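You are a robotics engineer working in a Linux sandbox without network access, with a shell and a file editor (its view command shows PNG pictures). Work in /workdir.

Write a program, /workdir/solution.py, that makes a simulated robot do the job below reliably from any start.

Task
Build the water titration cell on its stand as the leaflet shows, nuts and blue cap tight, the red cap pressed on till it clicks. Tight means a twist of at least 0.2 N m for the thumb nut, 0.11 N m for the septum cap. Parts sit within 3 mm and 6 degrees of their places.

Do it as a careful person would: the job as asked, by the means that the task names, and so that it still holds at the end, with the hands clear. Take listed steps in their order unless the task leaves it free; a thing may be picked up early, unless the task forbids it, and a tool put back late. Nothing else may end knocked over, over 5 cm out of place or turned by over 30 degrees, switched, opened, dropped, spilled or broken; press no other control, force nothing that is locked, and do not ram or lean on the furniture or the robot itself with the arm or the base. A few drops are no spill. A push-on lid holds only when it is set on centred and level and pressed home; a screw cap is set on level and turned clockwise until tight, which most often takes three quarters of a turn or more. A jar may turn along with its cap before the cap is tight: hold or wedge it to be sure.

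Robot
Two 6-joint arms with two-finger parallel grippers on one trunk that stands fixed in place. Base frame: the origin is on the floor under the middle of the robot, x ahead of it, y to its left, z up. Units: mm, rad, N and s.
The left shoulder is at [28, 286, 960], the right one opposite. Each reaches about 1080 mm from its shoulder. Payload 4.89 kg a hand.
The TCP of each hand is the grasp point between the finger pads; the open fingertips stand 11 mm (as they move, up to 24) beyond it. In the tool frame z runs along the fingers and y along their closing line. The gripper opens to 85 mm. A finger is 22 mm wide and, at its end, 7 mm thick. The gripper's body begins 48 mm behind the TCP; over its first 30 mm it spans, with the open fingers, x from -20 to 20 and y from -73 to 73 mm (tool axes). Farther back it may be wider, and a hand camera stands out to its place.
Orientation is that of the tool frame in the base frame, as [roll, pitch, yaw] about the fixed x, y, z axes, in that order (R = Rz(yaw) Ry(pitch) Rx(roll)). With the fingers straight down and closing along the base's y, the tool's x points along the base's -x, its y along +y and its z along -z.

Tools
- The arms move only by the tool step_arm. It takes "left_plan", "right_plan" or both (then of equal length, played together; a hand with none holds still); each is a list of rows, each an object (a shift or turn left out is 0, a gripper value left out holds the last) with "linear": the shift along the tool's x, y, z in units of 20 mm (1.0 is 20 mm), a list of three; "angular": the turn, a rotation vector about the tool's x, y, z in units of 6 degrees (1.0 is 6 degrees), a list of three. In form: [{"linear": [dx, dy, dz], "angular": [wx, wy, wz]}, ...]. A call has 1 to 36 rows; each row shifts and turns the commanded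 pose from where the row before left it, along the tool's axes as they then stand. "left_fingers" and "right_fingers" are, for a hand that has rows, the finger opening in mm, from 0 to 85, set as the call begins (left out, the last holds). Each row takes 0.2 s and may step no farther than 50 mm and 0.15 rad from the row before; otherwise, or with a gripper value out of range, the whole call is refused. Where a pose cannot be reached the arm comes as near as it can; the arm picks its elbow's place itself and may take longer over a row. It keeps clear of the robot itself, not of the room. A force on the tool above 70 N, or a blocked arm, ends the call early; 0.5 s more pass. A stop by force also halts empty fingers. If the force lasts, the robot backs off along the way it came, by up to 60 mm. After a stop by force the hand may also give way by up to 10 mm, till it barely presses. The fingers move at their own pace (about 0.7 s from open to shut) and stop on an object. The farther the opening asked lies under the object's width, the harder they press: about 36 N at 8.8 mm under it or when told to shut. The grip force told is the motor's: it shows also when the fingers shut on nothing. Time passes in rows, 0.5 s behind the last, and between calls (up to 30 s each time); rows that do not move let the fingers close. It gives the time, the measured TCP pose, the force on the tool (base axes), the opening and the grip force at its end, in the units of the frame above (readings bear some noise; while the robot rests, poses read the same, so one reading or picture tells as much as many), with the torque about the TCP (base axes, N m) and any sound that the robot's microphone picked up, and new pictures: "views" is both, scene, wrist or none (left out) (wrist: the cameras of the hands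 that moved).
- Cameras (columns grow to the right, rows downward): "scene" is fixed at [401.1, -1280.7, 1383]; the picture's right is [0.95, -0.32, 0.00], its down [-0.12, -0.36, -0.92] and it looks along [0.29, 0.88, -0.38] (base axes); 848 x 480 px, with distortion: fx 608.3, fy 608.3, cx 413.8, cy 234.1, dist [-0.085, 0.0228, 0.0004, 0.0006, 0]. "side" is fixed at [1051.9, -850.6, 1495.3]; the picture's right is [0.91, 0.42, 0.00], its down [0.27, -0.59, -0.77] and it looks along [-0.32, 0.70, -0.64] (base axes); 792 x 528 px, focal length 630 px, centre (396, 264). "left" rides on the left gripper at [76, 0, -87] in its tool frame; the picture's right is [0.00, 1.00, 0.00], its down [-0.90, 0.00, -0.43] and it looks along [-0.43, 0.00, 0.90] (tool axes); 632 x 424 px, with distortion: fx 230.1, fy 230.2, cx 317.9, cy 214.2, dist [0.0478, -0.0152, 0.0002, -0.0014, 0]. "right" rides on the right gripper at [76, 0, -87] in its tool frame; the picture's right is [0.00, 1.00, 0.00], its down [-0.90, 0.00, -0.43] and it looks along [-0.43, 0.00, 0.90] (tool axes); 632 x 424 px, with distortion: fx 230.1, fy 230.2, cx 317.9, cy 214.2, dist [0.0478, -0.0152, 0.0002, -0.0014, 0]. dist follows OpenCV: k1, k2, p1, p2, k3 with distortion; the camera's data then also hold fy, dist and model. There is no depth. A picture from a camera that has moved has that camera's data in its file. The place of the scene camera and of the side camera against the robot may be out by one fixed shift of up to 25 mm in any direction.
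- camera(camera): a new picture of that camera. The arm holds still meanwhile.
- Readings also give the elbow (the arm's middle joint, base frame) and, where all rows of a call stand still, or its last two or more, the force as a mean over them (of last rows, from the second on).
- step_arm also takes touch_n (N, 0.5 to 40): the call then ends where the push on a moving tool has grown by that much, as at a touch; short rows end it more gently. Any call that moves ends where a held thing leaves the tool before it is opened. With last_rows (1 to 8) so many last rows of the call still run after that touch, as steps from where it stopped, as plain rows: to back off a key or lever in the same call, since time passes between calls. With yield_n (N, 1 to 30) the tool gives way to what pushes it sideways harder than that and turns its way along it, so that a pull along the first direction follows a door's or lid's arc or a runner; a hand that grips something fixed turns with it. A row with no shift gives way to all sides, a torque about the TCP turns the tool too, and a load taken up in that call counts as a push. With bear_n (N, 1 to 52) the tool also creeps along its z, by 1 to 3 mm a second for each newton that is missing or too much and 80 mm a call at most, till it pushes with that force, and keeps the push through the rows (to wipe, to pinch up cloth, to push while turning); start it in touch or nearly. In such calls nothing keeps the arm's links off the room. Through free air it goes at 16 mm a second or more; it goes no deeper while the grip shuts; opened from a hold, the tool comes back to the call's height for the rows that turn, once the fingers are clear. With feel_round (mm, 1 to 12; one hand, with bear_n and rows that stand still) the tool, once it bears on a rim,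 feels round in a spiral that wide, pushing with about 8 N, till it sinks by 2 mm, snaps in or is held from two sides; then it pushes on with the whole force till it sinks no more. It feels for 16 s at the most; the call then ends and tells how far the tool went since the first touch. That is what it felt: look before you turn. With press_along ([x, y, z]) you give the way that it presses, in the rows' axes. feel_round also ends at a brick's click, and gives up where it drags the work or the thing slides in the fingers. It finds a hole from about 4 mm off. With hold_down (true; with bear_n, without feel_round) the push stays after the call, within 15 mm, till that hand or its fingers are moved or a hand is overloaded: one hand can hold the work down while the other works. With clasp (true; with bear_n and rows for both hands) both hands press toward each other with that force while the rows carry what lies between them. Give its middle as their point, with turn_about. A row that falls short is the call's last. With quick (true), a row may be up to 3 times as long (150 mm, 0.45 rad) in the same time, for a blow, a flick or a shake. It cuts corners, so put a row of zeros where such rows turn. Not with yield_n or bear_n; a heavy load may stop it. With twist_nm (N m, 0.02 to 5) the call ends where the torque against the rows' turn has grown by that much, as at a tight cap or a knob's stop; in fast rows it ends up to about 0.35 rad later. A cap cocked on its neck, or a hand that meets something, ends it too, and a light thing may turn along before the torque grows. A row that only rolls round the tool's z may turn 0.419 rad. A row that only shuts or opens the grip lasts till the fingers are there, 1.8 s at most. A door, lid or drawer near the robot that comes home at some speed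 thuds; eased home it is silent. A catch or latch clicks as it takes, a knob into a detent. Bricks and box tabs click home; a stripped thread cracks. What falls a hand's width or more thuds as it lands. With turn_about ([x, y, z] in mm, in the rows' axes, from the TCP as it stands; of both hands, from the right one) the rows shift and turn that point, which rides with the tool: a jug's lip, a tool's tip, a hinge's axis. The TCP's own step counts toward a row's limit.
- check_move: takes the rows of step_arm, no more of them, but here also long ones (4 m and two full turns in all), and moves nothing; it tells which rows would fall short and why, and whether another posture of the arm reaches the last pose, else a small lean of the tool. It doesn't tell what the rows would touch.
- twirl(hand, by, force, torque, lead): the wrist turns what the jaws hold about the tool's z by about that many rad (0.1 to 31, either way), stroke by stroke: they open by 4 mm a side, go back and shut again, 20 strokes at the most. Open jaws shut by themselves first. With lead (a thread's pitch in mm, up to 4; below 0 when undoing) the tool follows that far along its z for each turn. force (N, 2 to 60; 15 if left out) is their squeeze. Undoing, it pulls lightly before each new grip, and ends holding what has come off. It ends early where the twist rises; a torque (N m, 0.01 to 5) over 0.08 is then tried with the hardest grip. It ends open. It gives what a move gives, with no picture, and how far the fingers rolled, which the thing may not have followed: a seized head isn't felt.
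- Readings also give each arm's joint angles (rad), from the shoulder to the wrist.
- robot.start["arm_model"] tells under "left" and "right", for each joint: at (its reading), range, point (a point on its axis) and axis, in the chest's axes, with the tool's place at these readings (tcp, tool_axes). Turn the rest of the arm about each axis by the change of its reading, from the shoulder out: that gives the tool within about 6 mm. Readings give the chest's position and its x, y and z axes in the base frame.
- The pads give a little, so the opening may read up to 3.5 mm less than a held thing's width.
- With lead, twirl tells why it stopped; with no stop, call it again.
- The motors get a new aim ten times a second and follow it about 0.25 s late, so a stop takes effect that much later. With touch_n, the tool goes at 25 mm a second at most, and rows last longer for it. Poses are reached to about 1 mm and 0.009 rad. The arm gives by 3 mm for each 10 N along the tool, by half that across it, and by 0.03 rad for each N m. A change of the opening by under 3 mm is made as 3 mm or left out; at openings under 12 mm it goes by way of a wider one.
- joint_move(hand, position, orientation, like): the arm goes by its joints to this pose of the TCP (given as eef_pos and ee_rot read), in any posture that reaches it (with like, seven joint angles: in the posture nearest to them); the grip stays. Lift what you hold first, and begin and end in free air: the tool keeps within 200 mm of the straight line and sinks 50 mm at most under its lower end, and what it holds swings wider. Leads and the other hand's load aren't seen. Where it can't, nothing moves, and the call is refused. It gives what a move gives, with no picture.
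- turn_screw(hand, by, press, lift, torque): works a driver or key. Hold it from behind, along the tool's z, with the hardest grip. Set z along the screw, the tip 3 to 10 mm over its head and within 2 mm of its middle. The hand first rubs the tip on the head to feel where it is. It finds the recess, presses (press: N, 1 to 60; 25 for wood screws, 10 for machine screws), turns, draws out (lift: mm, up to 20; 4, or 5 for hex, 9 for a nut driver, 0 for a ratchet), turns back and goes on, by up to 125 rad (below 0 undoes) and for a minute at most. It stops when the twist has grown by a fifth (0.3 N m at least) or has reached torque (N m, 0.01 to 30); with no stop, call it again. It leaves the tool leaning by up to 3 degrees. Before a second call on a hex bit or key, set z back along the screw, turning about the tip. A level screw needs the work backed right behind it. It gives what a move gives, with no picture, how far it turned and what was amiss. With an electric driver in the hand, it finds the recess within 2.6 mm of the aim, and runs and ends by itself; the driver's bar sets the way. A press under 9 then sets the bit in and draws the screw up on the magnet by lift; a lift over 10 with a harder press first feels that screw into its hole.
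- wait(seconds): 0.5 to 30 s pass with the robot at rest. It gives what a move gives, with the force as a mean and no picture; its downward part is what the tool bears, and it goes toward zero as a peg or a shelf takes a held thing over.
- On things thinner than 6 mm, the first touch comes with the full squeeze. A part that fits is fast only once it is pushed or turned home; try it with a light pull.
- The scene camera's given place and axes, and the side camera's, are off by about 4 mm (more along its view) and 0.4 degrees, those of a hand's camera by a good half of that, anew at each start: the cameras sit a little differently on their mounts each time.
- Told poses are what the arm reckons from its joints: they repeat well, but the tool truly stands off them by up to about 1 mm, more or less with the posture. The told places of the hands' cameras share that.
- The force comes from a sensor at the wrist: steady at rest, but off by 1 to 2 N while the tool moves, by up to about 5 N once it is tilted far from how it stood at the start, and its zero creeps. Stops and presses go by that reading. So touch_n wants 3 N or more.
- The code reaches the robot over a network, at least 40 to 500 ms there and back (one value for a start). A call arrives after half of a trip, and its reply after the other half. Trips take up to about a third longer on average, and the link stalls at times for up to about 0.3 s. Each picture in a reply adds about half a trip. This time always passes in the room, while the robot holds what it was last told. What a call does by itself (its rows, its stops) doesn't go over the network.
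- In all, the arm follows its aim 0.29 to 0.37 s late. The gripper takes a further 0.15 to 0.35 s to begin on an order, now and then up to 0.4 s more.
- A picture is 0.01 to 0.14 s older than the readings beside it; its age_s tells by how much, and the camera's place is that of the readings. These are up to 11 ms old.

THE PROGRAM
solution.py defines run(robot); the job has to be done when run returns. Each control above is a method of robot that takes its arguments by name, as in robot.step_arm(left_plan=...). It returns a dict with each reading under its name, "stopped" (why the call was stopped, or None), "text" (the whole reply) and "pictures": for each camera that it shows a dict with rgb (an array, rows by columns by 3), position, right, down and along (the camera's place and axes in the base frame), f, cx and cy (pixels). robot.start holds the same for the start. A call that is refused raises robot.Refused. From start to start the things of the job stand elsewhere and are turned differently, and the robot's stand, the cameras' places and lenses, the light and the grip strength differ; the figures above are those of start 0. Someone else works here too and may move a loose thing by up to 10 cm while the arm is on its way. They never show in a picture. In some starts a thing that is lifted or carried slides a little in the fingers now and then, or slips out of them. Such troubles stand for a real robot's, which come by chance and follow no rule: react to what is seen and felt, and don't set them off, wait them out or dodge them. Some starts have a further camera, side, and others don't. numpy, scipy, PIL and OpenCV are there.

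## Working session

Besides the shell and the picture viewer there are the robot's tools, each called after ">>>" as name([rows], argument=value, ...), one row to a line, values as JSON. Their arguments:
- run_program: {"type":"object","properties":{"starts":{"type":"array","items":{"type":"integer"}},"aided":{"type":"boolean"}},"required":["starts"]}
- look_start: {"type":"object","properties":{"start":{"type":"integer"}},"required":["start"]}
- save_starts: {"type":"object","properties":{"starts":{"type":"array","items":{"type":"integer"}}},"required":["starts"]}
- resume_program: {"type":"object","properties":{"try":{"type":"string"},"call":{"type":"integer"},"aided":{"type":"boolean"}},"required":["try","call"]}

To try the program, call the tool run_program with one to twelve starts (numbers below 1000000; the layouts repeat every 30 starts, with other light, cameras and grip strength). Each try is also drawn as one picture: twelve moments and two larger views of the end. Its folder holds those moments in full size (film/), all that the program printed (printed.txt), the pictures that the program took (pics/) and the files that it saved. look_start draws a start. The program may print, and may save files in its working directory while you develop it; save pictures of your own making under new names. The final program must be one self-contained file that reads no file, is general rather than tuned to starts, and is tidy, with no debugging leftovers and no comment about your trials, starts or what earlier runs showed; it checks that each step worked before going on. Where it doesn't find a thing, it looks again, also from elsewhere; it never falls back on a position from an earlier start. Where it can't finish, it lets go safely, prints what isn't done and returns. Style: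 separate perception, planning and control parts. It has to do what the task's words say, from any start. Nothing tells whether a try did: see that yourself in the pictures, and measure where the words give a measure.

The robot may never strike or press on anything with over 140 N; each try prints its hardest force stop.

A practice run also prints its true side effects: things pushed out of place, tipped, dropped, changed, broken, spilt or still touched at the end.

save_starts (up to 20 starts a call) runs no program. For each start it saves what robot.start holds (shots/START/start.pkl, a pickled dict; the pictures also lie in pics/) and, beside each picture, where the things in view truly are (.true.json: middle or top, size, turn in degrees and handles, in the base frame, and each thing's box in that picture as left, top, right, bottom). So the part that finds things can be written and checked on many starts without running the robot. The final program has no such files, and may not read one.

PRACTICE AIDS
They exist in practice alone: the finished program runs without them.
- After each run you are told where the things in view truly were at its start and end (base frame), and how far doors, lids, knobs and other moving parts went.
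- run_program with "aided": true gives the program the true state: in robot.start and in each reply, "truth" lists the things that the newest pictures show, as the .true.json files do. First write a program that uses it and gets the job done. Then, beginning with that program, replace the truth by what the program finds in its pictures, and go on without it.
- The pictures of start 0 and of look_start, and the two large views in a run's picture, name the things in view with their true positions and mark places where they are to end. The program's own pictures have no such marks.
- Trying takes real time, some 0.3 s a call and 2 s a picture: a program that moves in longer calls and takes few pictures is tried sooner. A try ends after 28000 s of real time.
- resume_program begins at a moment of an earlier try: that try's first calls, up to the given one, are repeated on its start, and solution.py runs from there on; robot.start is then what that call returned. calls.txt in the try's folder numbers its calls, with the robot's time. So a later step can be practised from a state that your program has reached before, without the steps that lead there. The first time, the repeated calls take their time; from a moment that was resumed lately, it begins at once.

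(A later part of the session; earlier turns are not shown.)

>>> run_program(starts=[644,645,646,647,648,649,650,651,652,653,654,655], aided=true)

```text
start 644: the program ran to its end; ended at 377 s after 153 calls; force stops 0; side effects: none; picture: runs/045_start644/film.png
truly, at the start (base frame, mm): titration cell middle [881.0, 219.0, 780.0], turned 169.0 degrees; cell stirrer middle [638.0, -68.0, 745.0], turned 21.0 degrees; seal ring middle [822.0, 374.0, 744.0], turned 97.0 degrees; cell cover middle [635.0, 264.0, 752.0], turned 75.0 degrees; septum middle [864.0, -286.0, 771.0], turned -90.0 degrees; electrode bush middle [656.0, -264.0, 752.0], turned 178.0 degrees; bored stopper middle [862.0, -356.0, 751.0], turned -90.0 degrees; indicator electrode middle [912.0, -263.0, 794.0], turned -90.0 degrees; drain tube middle [911.0, -309.0, 788.0], turned -90.0 degrees; generator electrode middle [790.0, -157.0, 783.0], turned 47.0 degrees; drying tube middle [683.0, -344.0, 775.0], turned 139.0 degrees; thumb nut middle [873.0, -29.0, 747.0], turned 84.0 degrees; thumb nut middle [920.0, 4.0, 747.0], turned 22.0 degrees; septum cap middle [902.0, 72.0, 750.0], turned -171.0 degrees; drying tube cap middle [594.0, -78.0, 746.0], turned -23.0 degrees; electrode holder middle [888.0, -240.0, 755.0], turned -90.0 degrees
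truly, at the end (base frame, mm): titration cell middle [770.0, 21.0, 806.0], turned 139.0 degrees; cell stirrer middle [769.0, 20.0, 775.0], turned -90.0 degrees; seal ring middle [770.0, 20.0, 846.0], turned 65.0 degrees; cell cover middle [635.0, 264.0, 752.0], turned 75.0 degrees; septum middle [864.0, -286.0, 771.0], turned -90.0 degrees; electrode bush middle [656.0, -264.0, 752.0], turned 178.0 degrees; bored stopper middle [862.0, -356.0, 751.0], turned -90.0 degrees; indicator electrode middle [912.0, -263.0, 794.0], turned -90.0 degrees; drain tube middle [911.0, -310.0, 788.0], turned -90.0 degrees; generator electrode middle [790.0, -157.0, 783.0], turned 47.0 degrees; drying tube middle [683.0, -344.0, 775.0], turned 139.0 degrees; thumb nut middle [873.0, -29.0, 747.0], turned 84.0 degrees; thumb nut middle [920.0, 4.0, 747.0], turned 22.0 degrees; septum cap middle [902.0, 72.0, 750.0], turned -171.0 degrees; drying tube cap middle [594.0, -78.0, 746.0], turned -23.0 degrees
Trying again, as the cell is not where it was.
Not done: cover, nut, nut, septum, blue cap, stopper, bush, drain, indicator, generator, drying tube, red cap.

start 645: the program ran to its end; ended at 403 s after 176 calls; force stops 0; side effects: none; picture: runs/045_start645/film.png
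truly, at the start (base frame, mm): titration cell middle [821.0, 154.0, 780.0], turned -89.0 degrees; cell stirrer middle [894.0, -50.0, 745.0], turned 50.0 degrees; seal ring middle [871.0, 285.0, 744.0], turned -88.0 degrees; cell cover middle [653.0, 297.0, 752.0], turned 71.0 degrees; septum middle [763.0, -307.0, 771.0], turned -103.0 degrees; electrode bush middle [800.0, -411.0, 752.0], turned -114.0 degrees; bored stopper middle [896.0, -324.0, 751.0], turned 138.0 degrees; indicator electrode middle [815.0, -295.0, 794.0], turned -103.0 degrees; drain tube middle [803.0, -340.0, 788.0], turned -103.0 degrees; generator electrode middle [732.0, -493.0, 783.0], turned -49.0 degrees; drying tube middle [683.0, -361.0, 775.0], turned -75.0 degrees; thumb nut middle [656.0, -222.0, 747.0], turned -143.0 degrees; thumb nut middle [604.0, 101.0, 747.0], turned -138.0 degrees; septum cap middle [625.0, -10.0, 750.0], turned -145.0 degrees; drying tube cap middle [554.0, -325.0, 746.0], turned -99.0 degrees; electrode holder middle [797.0, -268.0, 755.0], turned -103.0 degrees
truly, at the end (base frame, mm): titration cell middle [770.0, -29.0, 806.0], turned -178.0 degrees; cell stirrer middle [769.0, -31.0, 775.0], turned 90.0 degrees; seal ring middle [769.0, -30.0, 846.0], turned -117.0 degrees; cell cover middle [653.0, 297.0, 752.0], turned 71.0 degrees; septum middle [763.0, -307.0, 771.0], turned -103.0 degrees; electrode bush middle [800.0, -411.0, 752.0], turned -114.0 degrees; bored stopper middle [896.0, -324.0, 751.0], turned 138.0 degrees; indicator electrode middle [815.0, -295.0, 794.0], turned -103.0 degrees; drain tube middle [803.0, -341.0, 788.0], turned -102.0 degrees; generator electrode middle [732.0, -493.0, 783.0], turned -49.0 degrees; drying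 tube middle [683.0, -361.0, 775.0], turned -75.0 degrees; thumb nut middle [656.0, -222.0, 747.0], turned -143.0 degrees; thumb nut middle [604.0, 101.0, 747.0], turned -138.0 degrees; septum cap middle [625.0, -10.0, 750.0], turned -145.0 degrees; drying tube cap middle [554.0, -325.0, 746.0], turned -99.0 degrees
Not done: cover, nut, nut, septum, blue cap, stopper, bush, drain, indicator, generator, drying tube, red cap.

start 646: the program ran to its end; ended at 275 s after 117 calls; force stops 0; side effects: none; picture: runs/045_start646/film.png
truly, at the start (base frame, mm): titration cell middle [845.0, 133.0, 780.0], turned -167.0 degrees; cell stirrer middle [518.0, 86.0, 745.0], turned -121.0 degrees; seal ring middle [774.0, 302.0, 744.0], turned 172.0 degrees; cell cover middle [595.0, 301.0, 752.0], turned -101.0 degrees; septum middle [720.0, -255.0, 771.0], turned -84.0 degrees; electrode bush middle [672.0, -325.0, 752.0], turned -127.0 degrees; bored stopper middle [870.0, -107.0, 751.0], turned 142.0 degrees; indicator electrode middle [766.0, -227.0, 794.0], turned -84.0 degrees; drain tube middle [769.0, -274.0, 788.0], turned -84.0 degrees; generator electrode middle [839.0, -216.0, 783.0], turned -56.0 degrees; drying tube middle [532.0, -41.0, 775.0], turned -56.0 degrees; thumb nut middle [841.0, -2.0, 747.0], turned -9.0 degrees; thumb nut middle [517.0, -173.0, 747.0], turned 89.0 degrees; septum cap middle [550.0, -110.0, 750.0], turned 102.0 degrees; drying tube cap middle [851.0, -62.0, 746.0], turned 116.0 degrees; electrode holder middle [739.0, -207.0, 755.0], turned -84.0 degrees
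truly, at the end (base frame, mm): titration cell middle [720.0, 21.0, 806.0], turned 176.0 degrees; cell stirrer middle [719.0, 21.0, 775.0], turned 89.0 degrees; seal ring middle [720.0, 21.0, 846.0], turned 142.0 degrees; cell cover middle [595.0, 301.0, 752.0], turned -101.0 degrees; septum middle [720.0, -255.0, 771.0], turned -84.0 degrees; electrode bush middle [672.0, -325.0, 752.0], turned -127.0 degrees; bored stopper middle [870.0, -107.0, 751.0], turned 142.0 degrees; indicator electrode middle [766.0, -227.0, 794.0], turned -84.0 degrees; drain tube middle [769.0, -274.0, 788.0], turned -84.0 degrees; generator electrode middle [839.0, -216.0, 783.0], turned -56.0 degrees; drying tube middle [532.0, -41.0, 775.0], turned -56.0 degrees; thumb nut middle [841.0, -2.0, 747.0], turned -9.0 degrees; thumb nut middle [517.0, -173.0, 747.0], turned 89.0 degrees; septum cap middle [550.0, -110.0, 750.0], turned 102.0 degrees; drying tube cap middle [851.0, -62.0, 746.0], turned 116.0 degrees
Not done: cover, nut, nut, septum, blue cap, stopper, bush, drain, indicator, generator, drying tube, red cap.

start 647: the program ran to its end; ended at 365 s after 140 calls; force stops 0; side effects: none; picture: runs/045_start647/film.png
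truly, at the start (base frame, mm): titration cell middle [965.0, 39.0, 780.0], turned -97.0 degrees; cell stirrer middle [907.0, -175.0, 745.0], turned -87.0 degrees; seal ring middle [909.0, 330.0, 744.0], turned 132.0 degrees; cell cover middle [728.0, 334.0, 752.0], turned -84.0 degrees; septum middle [935.0, -351.0, 771.0], turned -88.0 degrees; electrode bush middle [664.0, -9.0, 752.0], turned 25.0 degrees; bored stopper middle [724.0, -242.0, 751.0], turned 112.0 degrees; indicator electrode middle [983.0, -327.0, 794.0], turned -88.0 degrees; drain tube middle [983.0, -373.0, 788.0], turned -88.0 degrees; generator electrode middle [635.0, -396.0, 783.0], turned -59.0 degrees; drying tube middle [921.0, -61.0, 775.0], turned -43.0 degrees; thumb nut middle [710.0, -126.0, 747.0], turned -131.0 degrees; thumb nut middle [759.0, -420.0, 747.0], turned -44.0 degrees; septum cap middle [617.0, -128.0, 750.0], turned 180.0 degrees; drying tube cap middle [640.0, -337.0, 746.0], turned 10.0 degrees
truly, at the end (base frame, mm): titration cell middle [820.0, -30.0, 806.0], turned -88.0 degrees; cell stirrer middle [820.0, -31.0, 775.0], turned -91.0 degrees; seal ring middle [820.0, -30.0, 846.0], turned 102.0 degrees; cell cover middle [728.0, 334.0, 752.0], turned -84.0 degrees; septum middle [935.0, -351.0, 771.0], turned -88.0 degrees; electrode bush middle [664.0, -9.0, 752.0], turned 25.0 degrees; bored stopper middle [724.0, -242.0, 751.0], turned 112.0 degrees; indicator electrode middle [983.0, -327.0, 794.0], turned -88.0 degrees; drain tube middle [983.0, -374.0, 788.0], turned -88.0 degrees; generator electrode middle [635.0, -396.0, 783.0], turned -59.0 degrees; drying tube middle [671.0, 150.0, 775.0], turned -13.0 degrees; thumb nut middle [710.0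, -126.0, 747.0], turned -131.0 degrees; thumb nut middle [759.0, -420.0, 747.0], turned -44.0 degrees; septum cap middle [617.0, -128.0, 750.0], turned 180.0 degrees; drying tube cap middle [640.0, -337.0, 746.0], turned 10.0 degrees
Not done: cover, nut, nut, septum, blue cap, stopper, bush, drain, indicator, generator, drying tube, red cap.

start 648: the program ran to its end; ended at 351 s after 144 calls; force stops 0; side effects: none; picture: runs/045_start648/film.png
truly, at the start (base frame, mm): titration cell middle [654.0, 54.0, 780.0], turned 1.0 degrees; cell stirrer middle [653.0, -130.0, 745.0], turned -125.0 degrees; seal ring middle [908.0, 317.0, 744.0], turned -7.0 degrees; cell cover middle [676.0, 239.0, 752.0], turned -93.0 degrees; septum middle [824.0, -305.0, 771.0], turned -91.0 degrees; electrode bush middle [929.0, -402.0, 752.0], turned -121.0 degrees; bored stopper middle [752.0, -436.0, 751.0], turned -94.0 degrees; indicator electrode middle [872.0, -283.0, 794.0], turned -91.0 degrees; drain tube middle [870.0, -329.0, 788.0], turned -91.0 degrees; generator electrode middle [704.0, -61.0, 783.0], turned -3.0 degrees; drying tube middle [756.0, -161.0, 751.0], turned -176.0 degrees; thumb nut middle [755.0, -338.0, 747.0], turned 179.0 degrees; thumb nut middle [605.0, -176.0, 747.0], turned 127.0 degrees; septum cap middle [629.0, -237.0, 750.0], turned 2.0 degrees; drying tube cap middle [969.0, -325.0, 746.0], turned -166.0 degrees
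truly, at the end (base frame, mm): titration cell middle [820.0, -30.0, 806.0], turned -14.0 degrees; cell stirrer middle [820.0, -30.0, 775.0], turned 89.0 degrees; seal ring middle [819.0, -29.0, 846.0], turned -38.0 degrees; cell cover middle [676.0, 239.0, 752.0], turned -93.0 degrees; septum middle [824.0, -305.0, 771.0], turned -91.0 degrees; electrode bush middle [929.0, -402.0, 752.0], turned -121.0 degrees; bored stopper middle [752.0, -436.0, 751.0], turned -94.0 degrees; indicator electrode middle [872.0, -283.0, 794.0], turned -91.0 degrees; drain tube middle [872.0, -328.0, 788.0], turned -91.0 degrees; generator electrode middle [704.0, -61.0, 783.0], turned -3.0 degrees; drying tube middle [638.0, -509.0, 775.0], turned -116.0 degrees; thumb nut middle [755.0, -338.0, 747.0], turned 179.0 degrees; thumb nut middle [605.0, -176.0, 747.0], turned 127.0 degrees; septum cap middle [629.0, -237.0, 750.0], turned 2.0 degrees; drying tube cap middle [969.0, -325.0, 746.0], turned -166.0 degrees
Not done: cover, nut, nut, septum, blue cap, stopper, bush, drain, indicator, generator, drying tube, red cap.

start 649: the program ran to its end; ended at 384 s after 172 calls; force stops 0; side effects: none; picture: runs/045_start649/film.png
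truly, at the start (base frame, mm): titration cell middle [686.0, 226.0, 780.0], turned 116.0 degrees; cell stirrer middle [868.0, -76.0, 745.0], turned 64.0 degrees; seal ring middle [957.0, 321.0, 744.0], turned -159.0 degrees; cell cover middle [651.0, 396.0, 752.0], turned -171.0 degrees; septum middle [678.0, -277.0, 771.0], turned -85.0 degrees; electrode bush middle [636.0, -372.0, 752.0], turned -71.0 degrees; bored stopper middle [914.0, -105.0, 751.0], turned 58.0 degrees; indicator electrode middle [724.0, -251.0, 794.0], turned -85.0 degrees; drain tube middle [726.0, -297.0, 788.0], turned -85.0 degrees; generator electrode middle [627.0, 50.0, 783.0], turned 38.0 degrees; drying tube middle [702.0, -101.0, 751.0], turned -85.0 degrees; thumb nut middle [600.0, -75.0, 747.0], turned -11.0 degrees; thumb nut middle [666.0, -16.0, 747.0], turned 82.0 degrees; septum cap middle [550.0, -125.0, 750.0], turned 123.0 degrees; drying tube cap middle [613.0, -244.0, 746.0], turned 85.0 degrees; electrode holder middle [698.0, -230.0, 755.0], turned -85.0 degrees
truly, at the end (base frame, mm): titration cell middle [770.0, 20.0, 806.0], turned 100.0 degrees; cell stirrer middle [770.0, 20.0, 775.0], turned -88.0 degrees; seal ring middle [770.0, 19.0, 846.0], turned 171.0 degrees; cell cover middle [651.0, 396.0, 752.0], turned -171.0 degrees; septum middle [677.0, -277.0, 771.0], turned -86.0 degrees; electrode bush middle [636.0, -372.0, 752.0], turned -71.0 degrees; bored stopper middle [914.0, -105.0, 751.0], turned 58.0 degrees; indicator electrode middle [723.0, -251.0, 794.0], turned -86.0 degrees; drain tube middle [726.0, -297.0, 788.0], turned -67.0 degrees; generator electrode middle [627.0, 50.0, 783.0], turned 38.0 degrees; drying tube middle [889.0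, -402.0, 775.0], turned 169.0 degrees; thumb nut middle [600.0, -75.0, 747.0], turned -11.0 degrees; thumb nut middle [666.0, -16.0, 747.0], turned 82.0 degrees; septum cap middle [550.0, -125.0, 750.0], turned 123.0 degrees; drying tube cap middle [613.0, -244.0, 746.0], turned 85.0 degrees
Not done: cover, nut, nut, septum, blue cap, stopper, bush, drain, indicator, generator, drying tube, red cap.

start 650: the program ran to its end; ended at 394 s after 182 calls; force stops 0; side effects: none; picture: runs/045_start650/film.png
truly, at the start (base frame, mm): titration cell middle [831.0, 270.0, 780.0], turned -80.0 degrees; cell stirrer middle [603.0, 33.0, 745.0], turned -171.0 degrees; seal ring middle [838.0, 492.0, 744.0], turned 172.0 degrees; cell cover middle [583.0, 286.0, 752.0], turned 72.0 degrees; septum middle [795.0, -233.0, 771.0], turned -82.0 degrees; electrode bush middle [540.0, -127.0, 752.0], turned 58.0 degrees; bored stopper middle [910.0, 62.0, 751.0], turned -7.0 degrees; indicator electrode middle [840.0, -203.0, 794.0], turned -82.0 degrees; drain tube middle [845.0, -249.0, 788.0], turned -82.0 degrees; generator electrode middle [916.0, 173.0, 783.0], turned 57.0 degrees; drying tube middle [623.0, -8.0, 751.0], turned 15.0 degrees; thumb nut middle [676.0, 8.0, 747.0], turned -154.0 degrees; thumb nut middle [917.0, -114.0, 747.0], turned -145.0 degrees; septum cap middle [673.0, -150.0, 750.0], turned 59.0 degrees; drying tube cap middle [658.0, -338.0, 746.0], turned 61.0 degrees; electrode holder middle [813.0, -184.0, 755.0], turned -82.0 degrees
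truly, at the end (base frame, mm): titration cell middle [770.0, 69.0, 806.0], turned -95.0 degrees; cell stirrer middle [770.0, 71.0, 775.0], turned 89.0 degrees; seal ring middle [770.0, 69.0, 846.0], turned 142.0 degrees; cell cover middle [583.0, 286.0, 752.0], turned 72.0 degrees; septum middle [795.0, -233.0, 771.0], turned -82.0 degrees; electrode bush middle [540.0, -127.0, 752.0], turned 58.0 degrees; bored stopper middle [910.0, 62.0, 751.0], turned -7.0 degrees; indicator electrode middle [840.0, -203.0, 794.0], turned -82.0 degrees; drain tube middle [846.0, -251.0, 788.0], turned -56.0 degrees; generator electrode middle [916.0, 173.0, 783.0], turned 57.0 degrees; drying tube middle [591.0, 101.0, 775.0], turned 86.0 degrees; thumb nut middle [676.0, 8.0, 747.0], turned -154.0 degrees; thumb nut middle [917.0, -114.0, 747.0], turned -145.0 degrees; septum cap middle [673.0, -150.0, 750.0], turned 59.0 degrees; drying tube cap middle [658.0, -338.0, 746.0], turned 61.0 degrees
Not done: cover, nut, nut, septum, blue cap, stopper, bush, drain, indicator, generator, drying tube, red cap.

start 651: the program ran to its end; ended at 355 s after 152 calls; force stops 0; side effects: none; picture: runs/045_start651/film.png
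truly, at the start (base frame, mm): titration cell middle [885.0, -111.0, 780.0], turned 70.0 degrees; cell stirrer middle [642.0, -62.0, 745.0], turned -168.0 degrees; seal ring middle [788.0, 310.0, 744.0], turned -175.0 degrees; cell cover middle [625.0, 326.0, 752.0], turned -70.0 degrees; septum middle [766.0, -341.0, 771.0], turned -90.0 degrees; electrode bush middle [685.0, -367.0, 752.0], turned -73.0 degrees; bored stopper middle [697.0, -232.0, 751.0], turned 134.0 degrees; indicator electrode middle [814.0, -318.0, 794.0], turned -90.0 degrees; drain tube middle [813.0, -364.0, 788.0], turned -90.0 degrees; generator electrode middle [646.0, -468.0, 783.0], turned -97.0 degrees; drying tube middle [845.0, -407.0, 775.0], turned 65.0 degrees; thumb nut middle [620.0, -149.0, 747.0], turned 115.0 degrees; thumb nut middle [718.0, -456.0, 747.0], turned -175.0 degrees; septum cap middle [655.0, -16.0, 750.0], turned 105.0 degrees; drying tube cap middle [702.0, -159.0, 746.0], turned -157.0 degrees; electrode holder middle [790.0, -295.0, 755.0], turned -90.0 degrees
truly, at the end (base frame, mm): titration cell middle [770.0, -31.0, 806.0], turned 69.0 degrees; cell stirrer middle [769.0, -30.0, 775.0], turned 91.0 degrees; seal ring middle [771.0, -31.0, 846.0], turned 155.0 degrees; cell cover middle [625.0, 326.0, 752.0], turned -70.0 degrees; septum middle [766.0, -341.0, 771.0], turned -90.0 degrees; electrode bush middle [685.0, -367.0, 752.0], turned -73.0 degrees; bored stopper middle [697.0, -232.0, 751.0], turned 134.0 degrees; indicator electrode middle [814.0, -318.0, 794.0], turned -90.0 degrees; drain tube middle [813.0, -364.0, 788.0], turned -90.0 degrees; generator electrode middle [646.0, -468.0, 783.0], turned -97.0 degrees; drying tube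 middle [845.0, -407.0, 775.0], turned 65.0 degrees; thumb nut middle [620.0, -149.0, 747.0], turned 115.0 degrees; thumb nut middle [718.0, -456.0, 747.0], turned -175.0 degrees; septum cap middle [655.0, -16.0, 750.0], turned 105.0 degrees; drying tube cap middle [702.0, -159.0, 746.0], turned -157.0 degrees
Trying again, as the bush is turned another way than it seemed.
Not done: cover, nut, nut, septum, blue cap, stopper, bush, drain, indicator, generator, drying tube, red cap.

start 652: the program ran to its end; ended at 318 s after 144 calls; force stops 0; side effects: none; picture: runs/045_start652/film.png
truly, at the start (base frame, mm): titration cell middle [867.0, 201.0, 780.0], turned -137.0 degrees; cell stirrer middle [904.0, 96.0, 745.0], turned 72.0 degrees; seal ring middle [971.0, 365.0, 744.0], turned 77.0 degrees; cell cover middle [660.0, 361.0, 752.0], turned -41.0 degrees; septum middle [766.0, -291.0, 771.0], turned -90.0 degrees; electrode bush middle [773.0, -129.0, 752.0], turned -117.0 degrees; bored stopper middle [712.0, -160.0, 751.0], turned -36.0 degrees; indicator electrode middle [814.0, -268.0, 794.0], turned -90.0 degrees; drain tube middle [813.0, -314.0, 788.0], turned -90.0 degrees; generator electrode middle [640.0, 44.0, 783.0], turned -146.0 degrees; drying tube middle [854.0, -401.0, 775.0], turned 42.0 degrees; thumb nut middle [789.0, -103.0, 747.0], turned -39.0 degrees; thumb nut middle [973.0, -278.0, 747.0], turned 164.0 degrees; septum cap middle [641.0, -25.0, 750.0], turned -87.0 degrees; drying tube cap middle [920.0, -56.0, 746.0], turned 164.0 degrees; electrode holder middle [790.0, -245.0, 755.0], turned -90.0 degrees
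truly, at the end (base frame, mm): titration cell middle [770.0, 20.0, 806.0], turned -150.0 degrees; cell stirrer middle [770.0, 20.0, 775.0], turned -91.0 degrees; seal ring middle [770.0, 21.0, 846.0], turned 62.0 degrees; cell cover middle [660.0, 361.0, 752.0], turned -41.0 degrees; septum middle [766.0, -291.0, 771.0], turned -90.0 degrees; electrode bush middle [773.0, -129.0, 752.0], turned -117.0 degrees; bored stopper middle [712.0, -160.0, 751.0], turned -36.0 degrees; indicator electrode middle [814.0, -268.0, 794.0], turned -90.0 degrees; drain tube middle [813.0, -315.0, 788.0], turned -90.0 degrees; generator electrode middle [640.0, 44.0, 783.0], turned -146.0 degrees; drying tube middle [854.0, -401.0, 775.0], turned 42.0 degrees; thumb nut middle [789.0, -103.0, 747.0], turned -39.0 degrees; thumb nut middle [973.0, -278.0, 747.0], turned 164.0 degrees; septum cap middle [641.0, -25.0, 750.0], turned -87.0 degrees; drying tube cap middle [920.0, -56.0, 746.0], turned 164.0 degrees
Trying again, as the bush is turned another way than it seemed.
Not done: cover, nut, nut, septum, blue cap, stopper, bush, drain, indicator, generator, drying tube, red cap.

start 653: the program ran to its end; ended at 306 s after 123 calls; force stops 0; side effects: none; picture: runs/045_start653/film.png
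truly, at the start (base frame, mm): titration cell middle [948.0, 220.0, 780.0], turned 36.0 degrees; cell stirrer middle [723.0, -213.0, 745.0], turned -28.0 degrees; seal ring middle [820.0, 380.0, 744.0], turned 105.0 degrees; cell cover middle [733.0, 82.0, 752.0], turned 61.0 degrees; septum middle [828.0, -347.0, 771.0], turned -87.0 degrees; electrode bush middle [991.0, -403.0, 752.0], turned 161.0 degrees; bored stopper middle [671.0, -258.0, 751.0], turned -111.0 degrees; indicator electrode middle [875.0, -322.0, 794.0], turned -87.0 degrees; drain tube middle [876.0, -368.0, 788.0], turned -87.0 degrees; generator electrode middle [703.0, -63.0, 783.0], turned 149.0 degrees; drying tube middle [664.0, -212.0, 775.0], turned 89.0 degrees; thumb nut middle [737.0, -137.0, 747.0], turned -111.0 degrees; thumb nut middle [759.0, -409.0, 747.0], turned 116.0 degrees; septum cap middle [972.0, -312.0, 750.0], turned -33.0 degrees; drying tube cap middle [1019.0, -116.0, 746.0], turned 34.0 degrees; electrode holder middle [850.0, -300.0, 755.0], turned -87.0 degrees
truly, at the end (base frame, mm): titration cell middle [870.0, -31.0, 806.0], turned 68.0 degrees; cell stirrer middle [869.0, -29.0, 775.0], turned 91.0 degrees; seal ring middle [869.0, -31.0, 846.0], turned 122.0 degrees; cell cover middle [733.0, 82.0, 752.0], turned 61.0 degrees; septum middle [828.0, -347.0, 771.0], turned -87.0 degrees; electrode bush middle [991.0, -403.0, 752.0], turned 161.0 degrees; bored stopper middle [671.0, -258.0, 751.0], turned -111.0 degrees; indicator electrode middle [875.0, -322.0, 794.0], turned -87.0 degrees; drain tube middle [875.0, -368.0, 788.0], turned -91.0 degrees; generator electrode middle [703.0, -63.0, 783.0], turned 149.0 degrees; drying tube middle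 [664.0, -212.0, 775.0], turned 89.0 degrees; thumb nut middle [737.0, -137.0, 747.0], turned -111.0 degrees; thumb nut middle [759.0, -409.0, 747.0], turned 116.0 degrees; septum cap middle [972.0, -312.0, 750.0], turned -33.0 degrees; drying tube cap middle [1019.0, -116.0, 746.0], turned 34.0 degrees
Not done: cover, nut, nut, septum, blue cap, stopper, bush, drain, indicator, generator, drying tube, red cap.

start 654: the program ran to its end; ended at 283 s after 118 calls; force stops 0; side effects: none; picture: runs/045_start654/film.png
truly, at the start (base frame, mm): titration cell middle [898.0, 175.0, 780.0], turned 98.0 degrees; cell stirrer middle [750.0, -275.0, 745.0], turned 92.0 degrees; seal ring middle [824.0, 355.0, 744.0], turned 1.0 degrees; cell cover middle [646.0, 277.0, 752.0], turned 124.0 degrees; septum middle [816.0, -291.0, 771.0], turned -90.0 degrees; electrode bush middle [931.0, -359.0, 752.0], turned 137.0 degrees; bored stopper middle [848.0, -121.0, 751.0], turned -129.0 degrees; indicator electrode middle [864.0, -268.0, 794.0], turned -90.0 degrees; drain tube middle [863.0, -314.0, 788.0], turned -90.0 degrees; generator electrode middle [657.0, 96.0, 783.0], turned 18.0 degrees; drying tube middle [771.0, -228.0, 775.0], turned 14.0 degrees; thumb nut middle [711.0, -106.0, 747.0], turned -133.0 degrees; thumb nut middle [757.0, -167.0, 747.0], turned -115.0 degrees; septum cap middle [649.0, -75.0, 750.0], turned -163.0 degrees; drying tube cap middle [690.0, -154.0, 746.0], turned 93.0 degrees; electrode holder middle [840.0, -245.0, 755.0], turned -90.0 degrees
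truly, at the end (base frame, mm): titration cell middle [819.0, 20.0, 806.0], turned 82.0 degrees; cell stirrer middle [820.0, 21.0, 775.0], turned -92.0 degrees; seal ring middle [819.0, 20.0, 846.0], turned -14.0 degrees; cell cover middle [646.0, 277.0, 752.0], turned 124.0 degrees; septum middle [816.0, -291.0, 771.0], turned -90.0 degrees; electrode bush middle [931.0, -359.0, 752.0], turned 137.0 degrees; bored stopper middle [848.0, -121.0, 751.0], turned -129.0 degrees; indicator electrode middle [864.0, -268.0, 794.0], turned -90.0 degrees; drain tube middle [862.0, -315.0, 788.0], turned -90.0 degrees; generator electrode middle [657.0, 96.0, 783.0], turned 18.0 degrees; drying tube middle [771.0, -228.0, 775.0], turned 14.0 degrees; thumb nut middle [711.0, -106.0, 747.0], turned -133.0 degrees; thumb nut middle [757.0, -167.0, 747.0], turned -115.0 degrees; septum cap middle [649.0, -75.0, 750.0], turned -163.0 degrees; drying tube cap middle [690.0, -154.0, 746.0], turned 93.0 degrees
Not done: cover, nut, nut, septum, blue cap, stopper, bush, drain, indicator, generator, drying tube, red cap.

start 655: the program ran to its end; ended at 387 s after 171 calls; force stops 0; side effects: none; picture: runs/045_start655/film.png
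truly, at the start (base frame, mm): titration cell middle [749.0, -438.0, 780.0], turned -85.0 degrees; cell stirrer middle [548.0, -642.0, 745.0], turned -168.0 degrees; seal ring middle [973.0, -405.0, 744.0], turned -41.0 degrees; cell cover middle [622.0, -269.0, 752.0], turned 159.0 degrees; septum middle [351.0, -634.0, 771.0], turned -147.0 degrees; electrode bush middle [321.0, -773.0, 752.0], turned 65.0 degrees; bored stopper middle [432.0, -469.0, 751.0], turned -94.0 degrees; indicator electrode middle [397.0, -661.0, 794.0], turned -147.0 degrees; drain tube middle [357.0, -685.0, 788.0], turned -147.0 degrees; generator electrode middle [416.0, -410.0, 783.0], turned -21.0 degrees; drying tube middle [497.0, -439.0, 775.0], turned -102.0 degrees; thumb nut middle [597.0, -688.0, 747.0], turned -49.0 degrees; thumb nut middle [618.0, -632.0, 747.0], turned -81.0 degrees; septum cap middle [231.0, -580.0, 750.0], turned 13.0 degrees; drying tube cap middle [261.0, -706.0, 746.0], turned 15.0 degrees; electrode holder middle [403.0, -629.0, 755.0], turned -147.0 degrees
truly, at the end (base frame, mm): titration cell middle [594.0, -495.0, 806.0], turned -84.0 degrees; cell stirrer middle [594.0, -494.0, 775.0], turned -135.0 degrees; seal ring middle [595.0, -494.0, 846.0], turned -70.0 degrees; cell cover middle [622.0, -269.0, 752.0], turned 159.0 degrees; septum middle [351.0, -634.0, 771.0], turned -147.0 degrees; electrode bush middle [321.0, -773.0, 752.0], turned 65.0 degrees; bored stopper middle [432.0, -469.0, 751.0], turned -94.0 degrees; indicator electrode middle [397.0, -661.0, 794.0], turned -147.0 degrees; drain tube middle [359.0, -687.0, 788.0], turned -147.0 degrees; generator electrode middle [416.0, -410.0, 783.0], turned -21.0 degrees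; drying tube middle [497.0, -439.0, 775.0], turned -102.0 degrees; thumb nut middle [597.0, -688.0, 747.0], turned -49.0 degrees; thumb nut middle [618.0, -632.0, 747.0], turned -81.0 degrees; septum cap middle [231.0, -580.0, 750.0], turned 13.0 degrees; drying tube cap middle [261.0, -706.0, 746.0], turned 15.0 degrees; electrode holder middle [403.0, -629.0, 755.0], turned -147.0 degrees
Not done: cover, nut, nut, septum, blue cap, stopper, bush, drain, indicator, generator, drying tube, red cap.
```

```bash
cd /workdir; for s in 644 645 646 647 648 649 650 651 652 653 654 655; do echo "== $s"; sed -n '/SIGHT stirrer/,$p' runs/045_start$s/log.txt | grep -E "SIGHT|BAR|touched|HOLE|PLAN|TROUBLE|TAP" | sed -E 's/ +/ /g' | cut -c1-150; done
```

```text
== 644
 SIGHT stirrer [8.18 3.67 0. ] 0.27 18
PLAN borrow right 4.4 tilt [1, 0]
 HOLE [-0.1 1.66 -0.02]
BAR a -7.6 b 7.0 skew 19.5 m 0.04 gap None | true [7.7 3.9] -19.2 err [-1.7 0.1] -0.3 cell [-0.3 1.9] rod [-0.9 -0.3 -0.2]
BAR a -4.4 b 17.9 skew 5.0 m 0.12 gap [-2.7 -1.9] | true [16.4 2.9] -2.2 err [-1.6 -0.8] -2.8 cell [-0.6 1.9] rod [-0. -0.2 -0.1]
BAR a -3.6 b -0.5 skew 4.0 m 0.05 gap [0.4 0.2] | true [-0.3 3.9] -4.3 err [ 0.1 -0.3] 0.3 cell [-0.3 1.9] rod [-0.4 -1.3 0.1]
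BAR a -0.2 b -0.5 skew 4.5 m 0.08 gap [ 0.3 -0.6] | true [-0.3 0.3] -3.0 err [ 0.2 -0. ] -1.5 cell [-0.3 1.3] rod [-0. -1.2 0.1]
BAR a -0.8 b 0.2 skew 3.5 m 0.07 gap [-0.2 -0.2] | true [-0.3 0.7] -2.2 err [-0.5 -0.3] -1.3 cell [-0.3 1.7] rod [-0.1 -0.4 0.2]
BAR a -0.7 b -0.9 skew 0.5 m 0.07 gap [0.2 0.1] | true [-1.5 0.8] -0.4 err [-0.4 -0.4] -0.1 cell [-0.5 1.8] rod [-0. -1.1 0.1]
 TAP 0.0 0
== 645
 SIGHT stirrer [6.59 9.48 0. ] 0.27 10
PLAN borrow right 3.7 tilt [2, 0]
 HOLE [ 1.31 -1.37 -0.07]
BAR a -7.5 b 8.9 skew -14.5 m 0.32 gap None | true [6.2 9.2] 13.0 err [-0.6 -0.1] 1.5 cell [0.2 0.2] rod [-1.5 1.8 0.6]
BAR a -5.7 b 14.7 skew -22.5 m 0.35 gap [-2. -0.3] | true [11.1 9.9] 23.0 err [-0.8 0.7] -0.5 cell [ 0.1 -0.1] rod [-1.7 1.6 0.7]
BAR a -5.3 b 1.4 skew -30.0 m 0.24 gap [-1.2 0. ] | true [-1.9 5. ] 24.9 err [-0.5 0. ] 5.1 cell [0.1 0. ] rod [-1.8 1.2 0.5]
BAR a -3.5 b 12.1 skew -39.5 m 0.27 gap [-0.8 0.1] | true [6.2 9.9] 43.1 err [-1. -0.1] -3.6 cell [ 0.2 -0.1] rod [-1.8 1.3 0. ]
BAR a -3.3 b 0.7 skew -46.5 m 0.26 gap [-0.3 0.1] | true [-1.9 2.1] 46.0 err [-0.3 0.6] 0.5 cell [0.1 0.1] rod [-1.9 1.4 0.4]
BAR a -1.8 b 0.5 skew -44.5 m 0.28 gap [0.2 1.1] | true [-1.1 1.3] 45.9 err [-0.3 0.2] -1.4 cell [-0.1 1.3] rod [-1.4 1.9 0.5]
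BAR a 0.2 b -9.2 skew -26.5 m 0.27 gap [-0.2 -0. ] | true [-9.1 -3.8] 26.0 err [-0.5 -0.9] 0.5 cell [-0.1 1.2] rod [-2.2 1.9 0.8]
BAR a 1.4 b -0.2 skew -6.5 m 0.32 gap [0.4 0.2] | true [-0. -1.9] 4.9 err [-0.2 0.4] 1.6 cell [-0. 1.1] rod [-1.7 1.3 0.5]
BAR a 1.9 b 0.8 skew -4.5 m 0.33 gap [0.1 0.1] | true [ 0.1 -1.9] 3.9 err [-0.8 -0.4] 0.6 cell [0.1 1.1] rod [-1.7 1.6 0.7]
BAR a 2.0 b -0.9 skew 0.5 m 0.41 gap [0.5 0.3] | true [-0.9 -2. ] -0.0 err [ 0. -0.] -0.5 cell [0.1 1. ] rod [-1.4 1.4 0.2]
BAR a 2.3 b -0.4 skew 0.5 m 0.32 gap [-0.1 -0.1] | true [-0.9 -1.9] 1.0 err [-0.2 -0.6] -1.5 cell [0.1 1.1] rod [-2. 1.4 0.2]
BAR a 0.5 b -0.2 skew 1.5 m 0.27 gap [-0. 0.1] | true [-0.9 -0.7] -0.1 err [-0.7 -0.2] -1.4 cell [0.1 1.3] rod [-1.7 1.8 0.6]
 TAP 0.0 0
== 646
 SIGHT stirrer [-15.9 1.12 0. ] 0.41 1
PLAN borrow right 4.4 tilt [3, 0]
 HOLE [ 1.71 0.45 -0.08]
BAR a -1.1 b -15.2 skew 0.5 m 0.32 gap None | true [-16.5 0.9] 0.2 err [-1.3 -0.3] -0.7 cell [-0.5 0.9] rod [-0.8 -0.1 0.6]
BAR a -1.1 b 1.1 skew -1.0 m 0.41 gap [-1.6 -0.9] | true [0.3 0.9] 0.1 err [-0.8 -0.2] 0.9 cell [-0.7 0.9] rod [-0.5 -0.3 0.4]
BAR a -1.3 b 0.1 skew -1.0 m 0.44 gap [-0.2 -0.1] | true [-1.6 1. ] -1.0 err [-1.6 -0.6] 2.0 cell [-0.6 1. ] rod [-0.5 -1. -0.1]
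 TAP 0.0 0
== 647
 SIGHT stirrer [-13.4 -1.64 0. ] 0.38 1
PLAN borrow right 5.4 tilt [10, 8]
 HOLE [ 0.49 -0.57 -0.1 ]
BAR a 0.3 b -14.3 skew -0.5 m 0.29 gap None | true [-13.9 -1.3] -1.7 err [-0.2 1. ] 2.2 cell [ 0.1 -0.3] rod [-0.5 -0.3 0.2]
BAR a 1.5 b 0.3 skew 4.5 m 0.35 gap [-0.3 -0.2] | true [ 0.2 -1.3] -4.6 err [ 0.1 -0.1] 0.1 cell [ 0.2 -0.3] rod [-0.6 -0.1 0. ]
BAR a 1.4 b -0.7 skew 2.5 m 0.38 gap [0.2 0.2] | true [-0.6 -1.5] -2.7 err [0. 0.2] 0.2 cell [ 0.4 -0.5] rod [-0.9 -0.4 -0.2]
BAR a 1.0 b 0.4 skew -0.0 m 0.37 gap [-0.2 -0.1] | true [ 0.6 -1.2] -0.6 err [0.1 0.3] 0.6 cell [ 0.6 -0.2] rod [-0.7 -0. -0.3]
 TAP 0.0 0
== 648
 SIGHT stirrer [-9.75 1.85 0. ] 0.34 2
PLAN borrow right 4.4 tilt [2, 0]
 HOLE [ 0.67 -1.57 -0.04]
BAR a -2.6 b -9.2 skew 2.5 m 0.23 gap None | true [-10.4 2.7] -1.1 err [-1.3 -0.4] -1.4 cell [-0.4 -0.3] rod [0.1 1.3 0.5]
BAR a -2.4 b 1.0 skew 3.5 m 0.26 gap [-0.9 -0.6] | true [-0.5 1.4] -3.1 err [-1.8 -0. ] -0.4 cell [-0.5 -0.6] rod [-0.1 1.1 0.1]
BAR a -2.3 b 0.4 skew 1.5 m 0.30 gap [-0.2 -0.1] | true [-0.4 1.6] -1.2 err [-1.1 0.1] -0.3 cell [-0.4 -0.4] rod [ 0.4 1.2 -0.1]
BAR a -1.6 b 0.6 skew 1.0 m 0.29 gap [-0.7 1.4] | true [-0.5 0.6] -1.1 err [-1.5 0.3] 0.1 cell [-0.5 -0.4] rod [-0.2 1.6 -0.1]
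BAR a -0.7 b 0.3 skew -0.0 m 0.22 gap [-0.6 1.1] | true [-0.5 -0.4] -1.1 err [-1.1 0.5] 1.1 cell [-0.5 -0.4] rod [-0.2 1.8 0.4]
 TAP 0.0 0
== 649
 SIGHT stirrer [11.24 2.82 0. ] 0.47 11
PLAN borrow right 3.7 tilt [1, 0]
 HOLE [-0.13 -1.67 -0.03]
BAR a -0.9 b 10.7 skew -13.0 m 0.18 gap None | true [9.2 3.1] 11.8 err [-1. -0.3] 1.2 cell [-0.8 1.1] rod [1.2 2.3 0.5]
BAR a 0.7 b 5.1 skew -14.5 m 0.12 gap [0.3 0.1] | true [4.7 1.9] 15.9 err [ 0.2 -1.3] -1.4 cell [-0.3 0.9] rod [1.3 2. 0.6]
BAR a -0.2 b -0.5 skew -3.5 m 0.11 gap [0.3 0.1] | true [-1.5 0.9] 2.9 err [-0.4 -1.1] 0.6 cell [-0.5 0.9] rod [0.7 1.8 0.6]
BAR a 0.0 b 0.4 skew -0.5 m 0.11 gap [-0.3 -0.2] | true [-0.4 1. ] 1.9 err [-0.1 -1.3] -1.4 cell [-0.4 1. ] rod [0.7 2.1 0.6]
 TAP 0.0 0
== 650
 SIGHT stirrer [-6.46 -1.9 0. ] 0.41 10
PLAN borrow right 5.2 tilt [9, 8]
 HOLE [-0.5 -1.34 0.05]
BAR a 3.1 b -5.6 skew 15.5 m 0.23 gap None | true [-6.7 -1.5] -13.0 err [-0.4 -0.2] -2.5 cell [ 0.3 -0.5] rod [-0.4 0.4 0.6]
BAR a 2.8 b 0.3 skew 15.0 m 0.11 gap [-0.6 -0.6] | true [-0.6 -2.8] -15.0 err [-0.2 -0.1] -0.0 cell [ 0.4 -0.8] rod [-0.5 1. -0.4]
BAR a 2.6 b -3.5 skew 6.0 m 0.20 gap [-0.1 -0. ] | true [-3.7 -1.8] -7.0 err [ 0.2 -0.4] 1.0 cell [ 0.3 -0.8] rod [-0.2 0.6 0.6]
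BAR a 1.7 b 0.5 skew -2.0 m 0.24 gap [-0.6 -0.3] | true [ 0.3 -1.7] -1.0 err [-0.3 -0.1] 3.0 cell [ 0.3 -0.7] rod [-1.1 0.7 -0.7]
BAR a -1.6 b 0.9 skew -0.5 m 0.25 gap [-0.8 1.4] | true [0.3 1.2] 0.1 err [-0.7 0.1] 0.4 cell [ 0.3 -0.8] rod [-1.1 1. -0.4]
BAR a -1.2 b -0.0 skew -0.5 m 0.21 gap [0.7 0.4] | true [0.3 1.2] -1.0 err [0.3 0.2] 1.5 cell [ 0.3 -0.8] rod [-0.8 1.1 -0.4]
 TAP 0.0 0
== 651
 SIGHT stirrer [16.75 -1.96 0. ] 0.42 8
PLAN borrow right 4.4 tilt [2, 0]
 HOLE [ 0.87 0.36 -0.03]
BAR a 2.9 b 17.0 skew -6.5 m 0.31 gap None | true [15.8 -0.4] 6.9 err [-1. -1.2] -0.4 cell [-0.2 -0.4] rod [-0.8 0.2 0.2]
BAR a 3.9 b 4.0 skew -9.0 m 0.35 gap [-1. -0.4] | true [ 3.7 -2.5] 7.9 err [-0.4 -1.1] 1.1 cell [-0.3 -0.5] rod [-0.5 0.4 0. ]
BAR a 3.4 b 0.8 skew -7.5 m 0.26 gap [-0.5 -0.2] | true [-0.3 -3.5] 7.8 err [-1.4 -0.6] -0.3 cell [-0.3 -0.5] rod [-0.5 0.6 0.3]
BAR a -0.7 b 0.7 skew -7.5 m 0.26 gap [-0.2 0.3] | true [-0.4 0.5] 7.9 err [-1. -0.3] -0.4 cell [-0.4 -0.5] rod [-1.1 -0.1 -0.2]
BAR a -0.2 b -0.5 skew -3.0 m 0.30 gap [-0.2 -0.1] | true [-1.3 0.6] 4.9 err [-0.4 -0.7] -1.9 cell [-0.3 -0.4] rod [-0.6 -0.2 -0.1]
BAR a -0.0 b 0.1 skew -4.5 m 0.27 gap [-0.4 -0.3] | true [-0.3 0.4] 1.9 err [-0.1 -0.5] 2.6 cell [-0.3 -0.6] rod [-0.9 -0.5 0.1]
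BAR a -0.3 b -0.4 skew -1.5 m 0.24 gap [-0.5 -0.3] | true [-1.3 0.3] 0.8 err [-0.8 -0.4] 0.7 cell [-0.3 -0.7] rod [-0.6 -0.6 -0.2]
 TAP 0.0 0
== 652
 SIGHT stirrer [-15.26 -3.94 0. ] 0.26 8
PLAN borrow right 4.3 tilt [1, 0]
 HOLE [-2.25 0.7 -0.03]
BAR a 3.3 b -14.9 skew 5.0 m 0.13 gap None | true [-14.3 -2.4] -6.1 err [0.5 0.8] 1.1 cell [0.7 0.6] rod [ 0.8 -0.8 -0.9]
BAR a 4.1 b -0.5 skew 14.0 m 0.16 gap [-0.4 -0.4] | true [-1.4 -4.6] -13.1 err [-0.3 0.7] -0.9 cell [0.6 0.4] rod [ 1.2 -0.7 -0.1]
BAR a -0.6 b -0.4 skew 12.5 m 0.16 gap [-0. 0.] | true [0.7 0.5] -13.0 err [0.7 0.6] 0.5 cell [0.7 0.5] rod [ 0.6 -0.7 -0.3]
BAR a -0.3 b 2.2 skew 6.0 m 0.18 gap [-0.4 -0.3] | true [2.6 0.3] -6.0 err [ 0.5 -0.1] -0.0 cell [0.6 0.3] rod [ 0.8 -0.9 -0.6]
BAR a -0.4 b 0.7 skew 3.0 m 0.19 gap [0. 0.] | true [1.7 0.4] -3.0 err [0.8 0.4] -0.0 cell [0.7 0.4] rod [ 1. -1. -0.5]
BAR a -0.4 b 0.0 skew 0.5 m 0.19 gap [0.1 0.1] | true [0.7 0.4] -1.0 err [0.6 0.2] 0.5 cell [0.7 0.4] rod [ 0.1 -1.3 -0.2]
 TAP 0.0 0
== 653
 SIGHT stirrer [16.1 0.36 0. ] 0.55 0
PLAN borrow right 5.8 tilt [17, 15]
 HOLE [ 0.48 -0.55 -0.15]
BAR a 0.2 b 17.6 skew 0.5 m 0.22 gap None | true [14.6 0.6] -1.0 err [-2.9 -0.9] 0.5 cell [-0.4 -1.4] rod [0.5 0.3 0.3]
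BAR a -1.0 b 1.6 skew 0.0 m 0.31 gap [-1.6 0. ] | true [-0.4 0.7] 1.0 err [-2. 0.3] -1.0 cell [-0.4 -1.3] rod [0.2 0.4 1.4]
BAR a -0.6 b 0.5 skew -1.0 m 0.32 gap [-0.8 0. ] | true [-1.4 0.6] 1.1 err [-1.8 0.1] -0.1 cell [-0.4 -1.4] rod [-0. 0.5 1.2]
 TAP 0.0 0
== 654
 SIGHT stirrer [-11.05 2.37 0. ] 0.03 6
PLAN borrow right 5.3 tilt [7, 8]
 HOLE [-2.63 -1.98 0.25]
BAR a -2.7 b -12.6 skew -3.5 m 0.07 gap None | true [-12.3 1.7] 3.1 err [0.2 0.5] 0.4 cell [-0.3 -0.3] rod [ 2.5 1.8 -0.5]
BAR a -0.9 b -1.8 skew 6.5 m 0.08 gap [0.6 0.5] | true [-1.6 0.5] -4.9 err [-0.2 0.5] -1.6 cell [-1.6 -0.5] rod [ 3. 2.3 -0.4]
BAR a -1.0 b -0.6 skew 2.5 m 0.12 gap [0.5 0.3] | true [-0.6 0.6] -1.9 err [-0.2 0.4] -0.6 cell [-1.6 -0.4] rod [ 2.8 2.2 -0.7]
 TAP 0.0 0
== 655
 SIGHT stirrer [-3.44 10.84 0. ] 0.23 18
PLAN borrow right 3.6 tilt [1, 0]
 HOLE [-1.16 0.47 0.01]
BAR a -7.7 b -7.3 skew -20.0 m 0.38 gap None | true [-4.9 9.9] 18.9 err [-1.3 0.9] 1.1 cell [-0.9 -0.1] rod [ 1.1 -0.4 0.4]
BAR a -5.2 b -13.0 skew -9.5 m 0.39 gap [-0.8 -0.1] | true [-8.8 12.1] 8.9 err [-1.2 0.4] 0.6 cell [-0.8 0.1] rod [ 0.9 -0.1 -0.1]
BAR a -5.6 b 2.6 skew -15.0 m 0.49 gap [-1.4 0. ] | true [4.2 4.1] 11.9 err [-1.1 -0. ] 3.1 cell [-0.8 0.1] rod [1. 0. 0.7]
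BAR a -4.2 b 12.3 skew -31.5 m 0.39 gap [-0.9 0.3] | true [11.1 1.1] 30.9 err [-1.5 1. ] 0.6 cell [-0.9 0.1] rod [1.3 0.5 0.1]
BAR a -4.5 b -0.7 skew -28.0 m 0.46 gap [ 0.7 -0.2] | true [-0.7 5.2] 27.9 err [-1.5 0.1] 0.1 cell [-0.7 0.2] rod [1.1 0. 0.5]
BAR a -0.8 b -1.0 skew -25.0 m 0.45 gap [-0. -0.1] | true [-1.6 2.1] 25.9 err [-1.4 -0.4] -0.9 cell [-0.6 0.1] rod [0.8 0. 0.1]
BAR a -1.9 b 4.1 skew -12.0 m 0.47 gap [0.2 0. ] | true [ 3.2 -1. ] 11.9 err [-0.9 0.9] 0.1 cell [-0.8 -0. ] rod [1. 0. 0.3]
BAR a -2.6 b -1.4 skew -2.0 m 0.57 gap [0.7 0.2] | true [-0.8 3. ] 2.8 err [-1.4 0.6] -0.8 cell [-0.8 -0. ] rod [ 1.4 -0.4 -0.2]
BAR a -2.0 b 0.7 skew 1.0 m 0.41 gap [-0.6 -0.2] | true [1.1 1.1] -0.1 err [-0.8 0.3] -0.9 cell [-0.9 0.1] rod [ 1.6 0.1 -0.1]
BAR a -1.3 b 0.8 skew 0.0 m 0.62 gap [-0.1 0.2] | true [0.1 1.1] -0.1 err [-1.6 0. ] 0.1 cell [-0.9 0.1] rod [ 0.9 -0. 0.7]
BAR a -0.6 b -0.1 skew -0.5 m 0.60 gap [0.3 0.1] | true [-0.9 1. ] -0.1 err [-1.3 0.2] 0.6 cell [-0.9 -0. ] rod [ 1.1 -0.4 0.5]
 TAP 0.0 0
```

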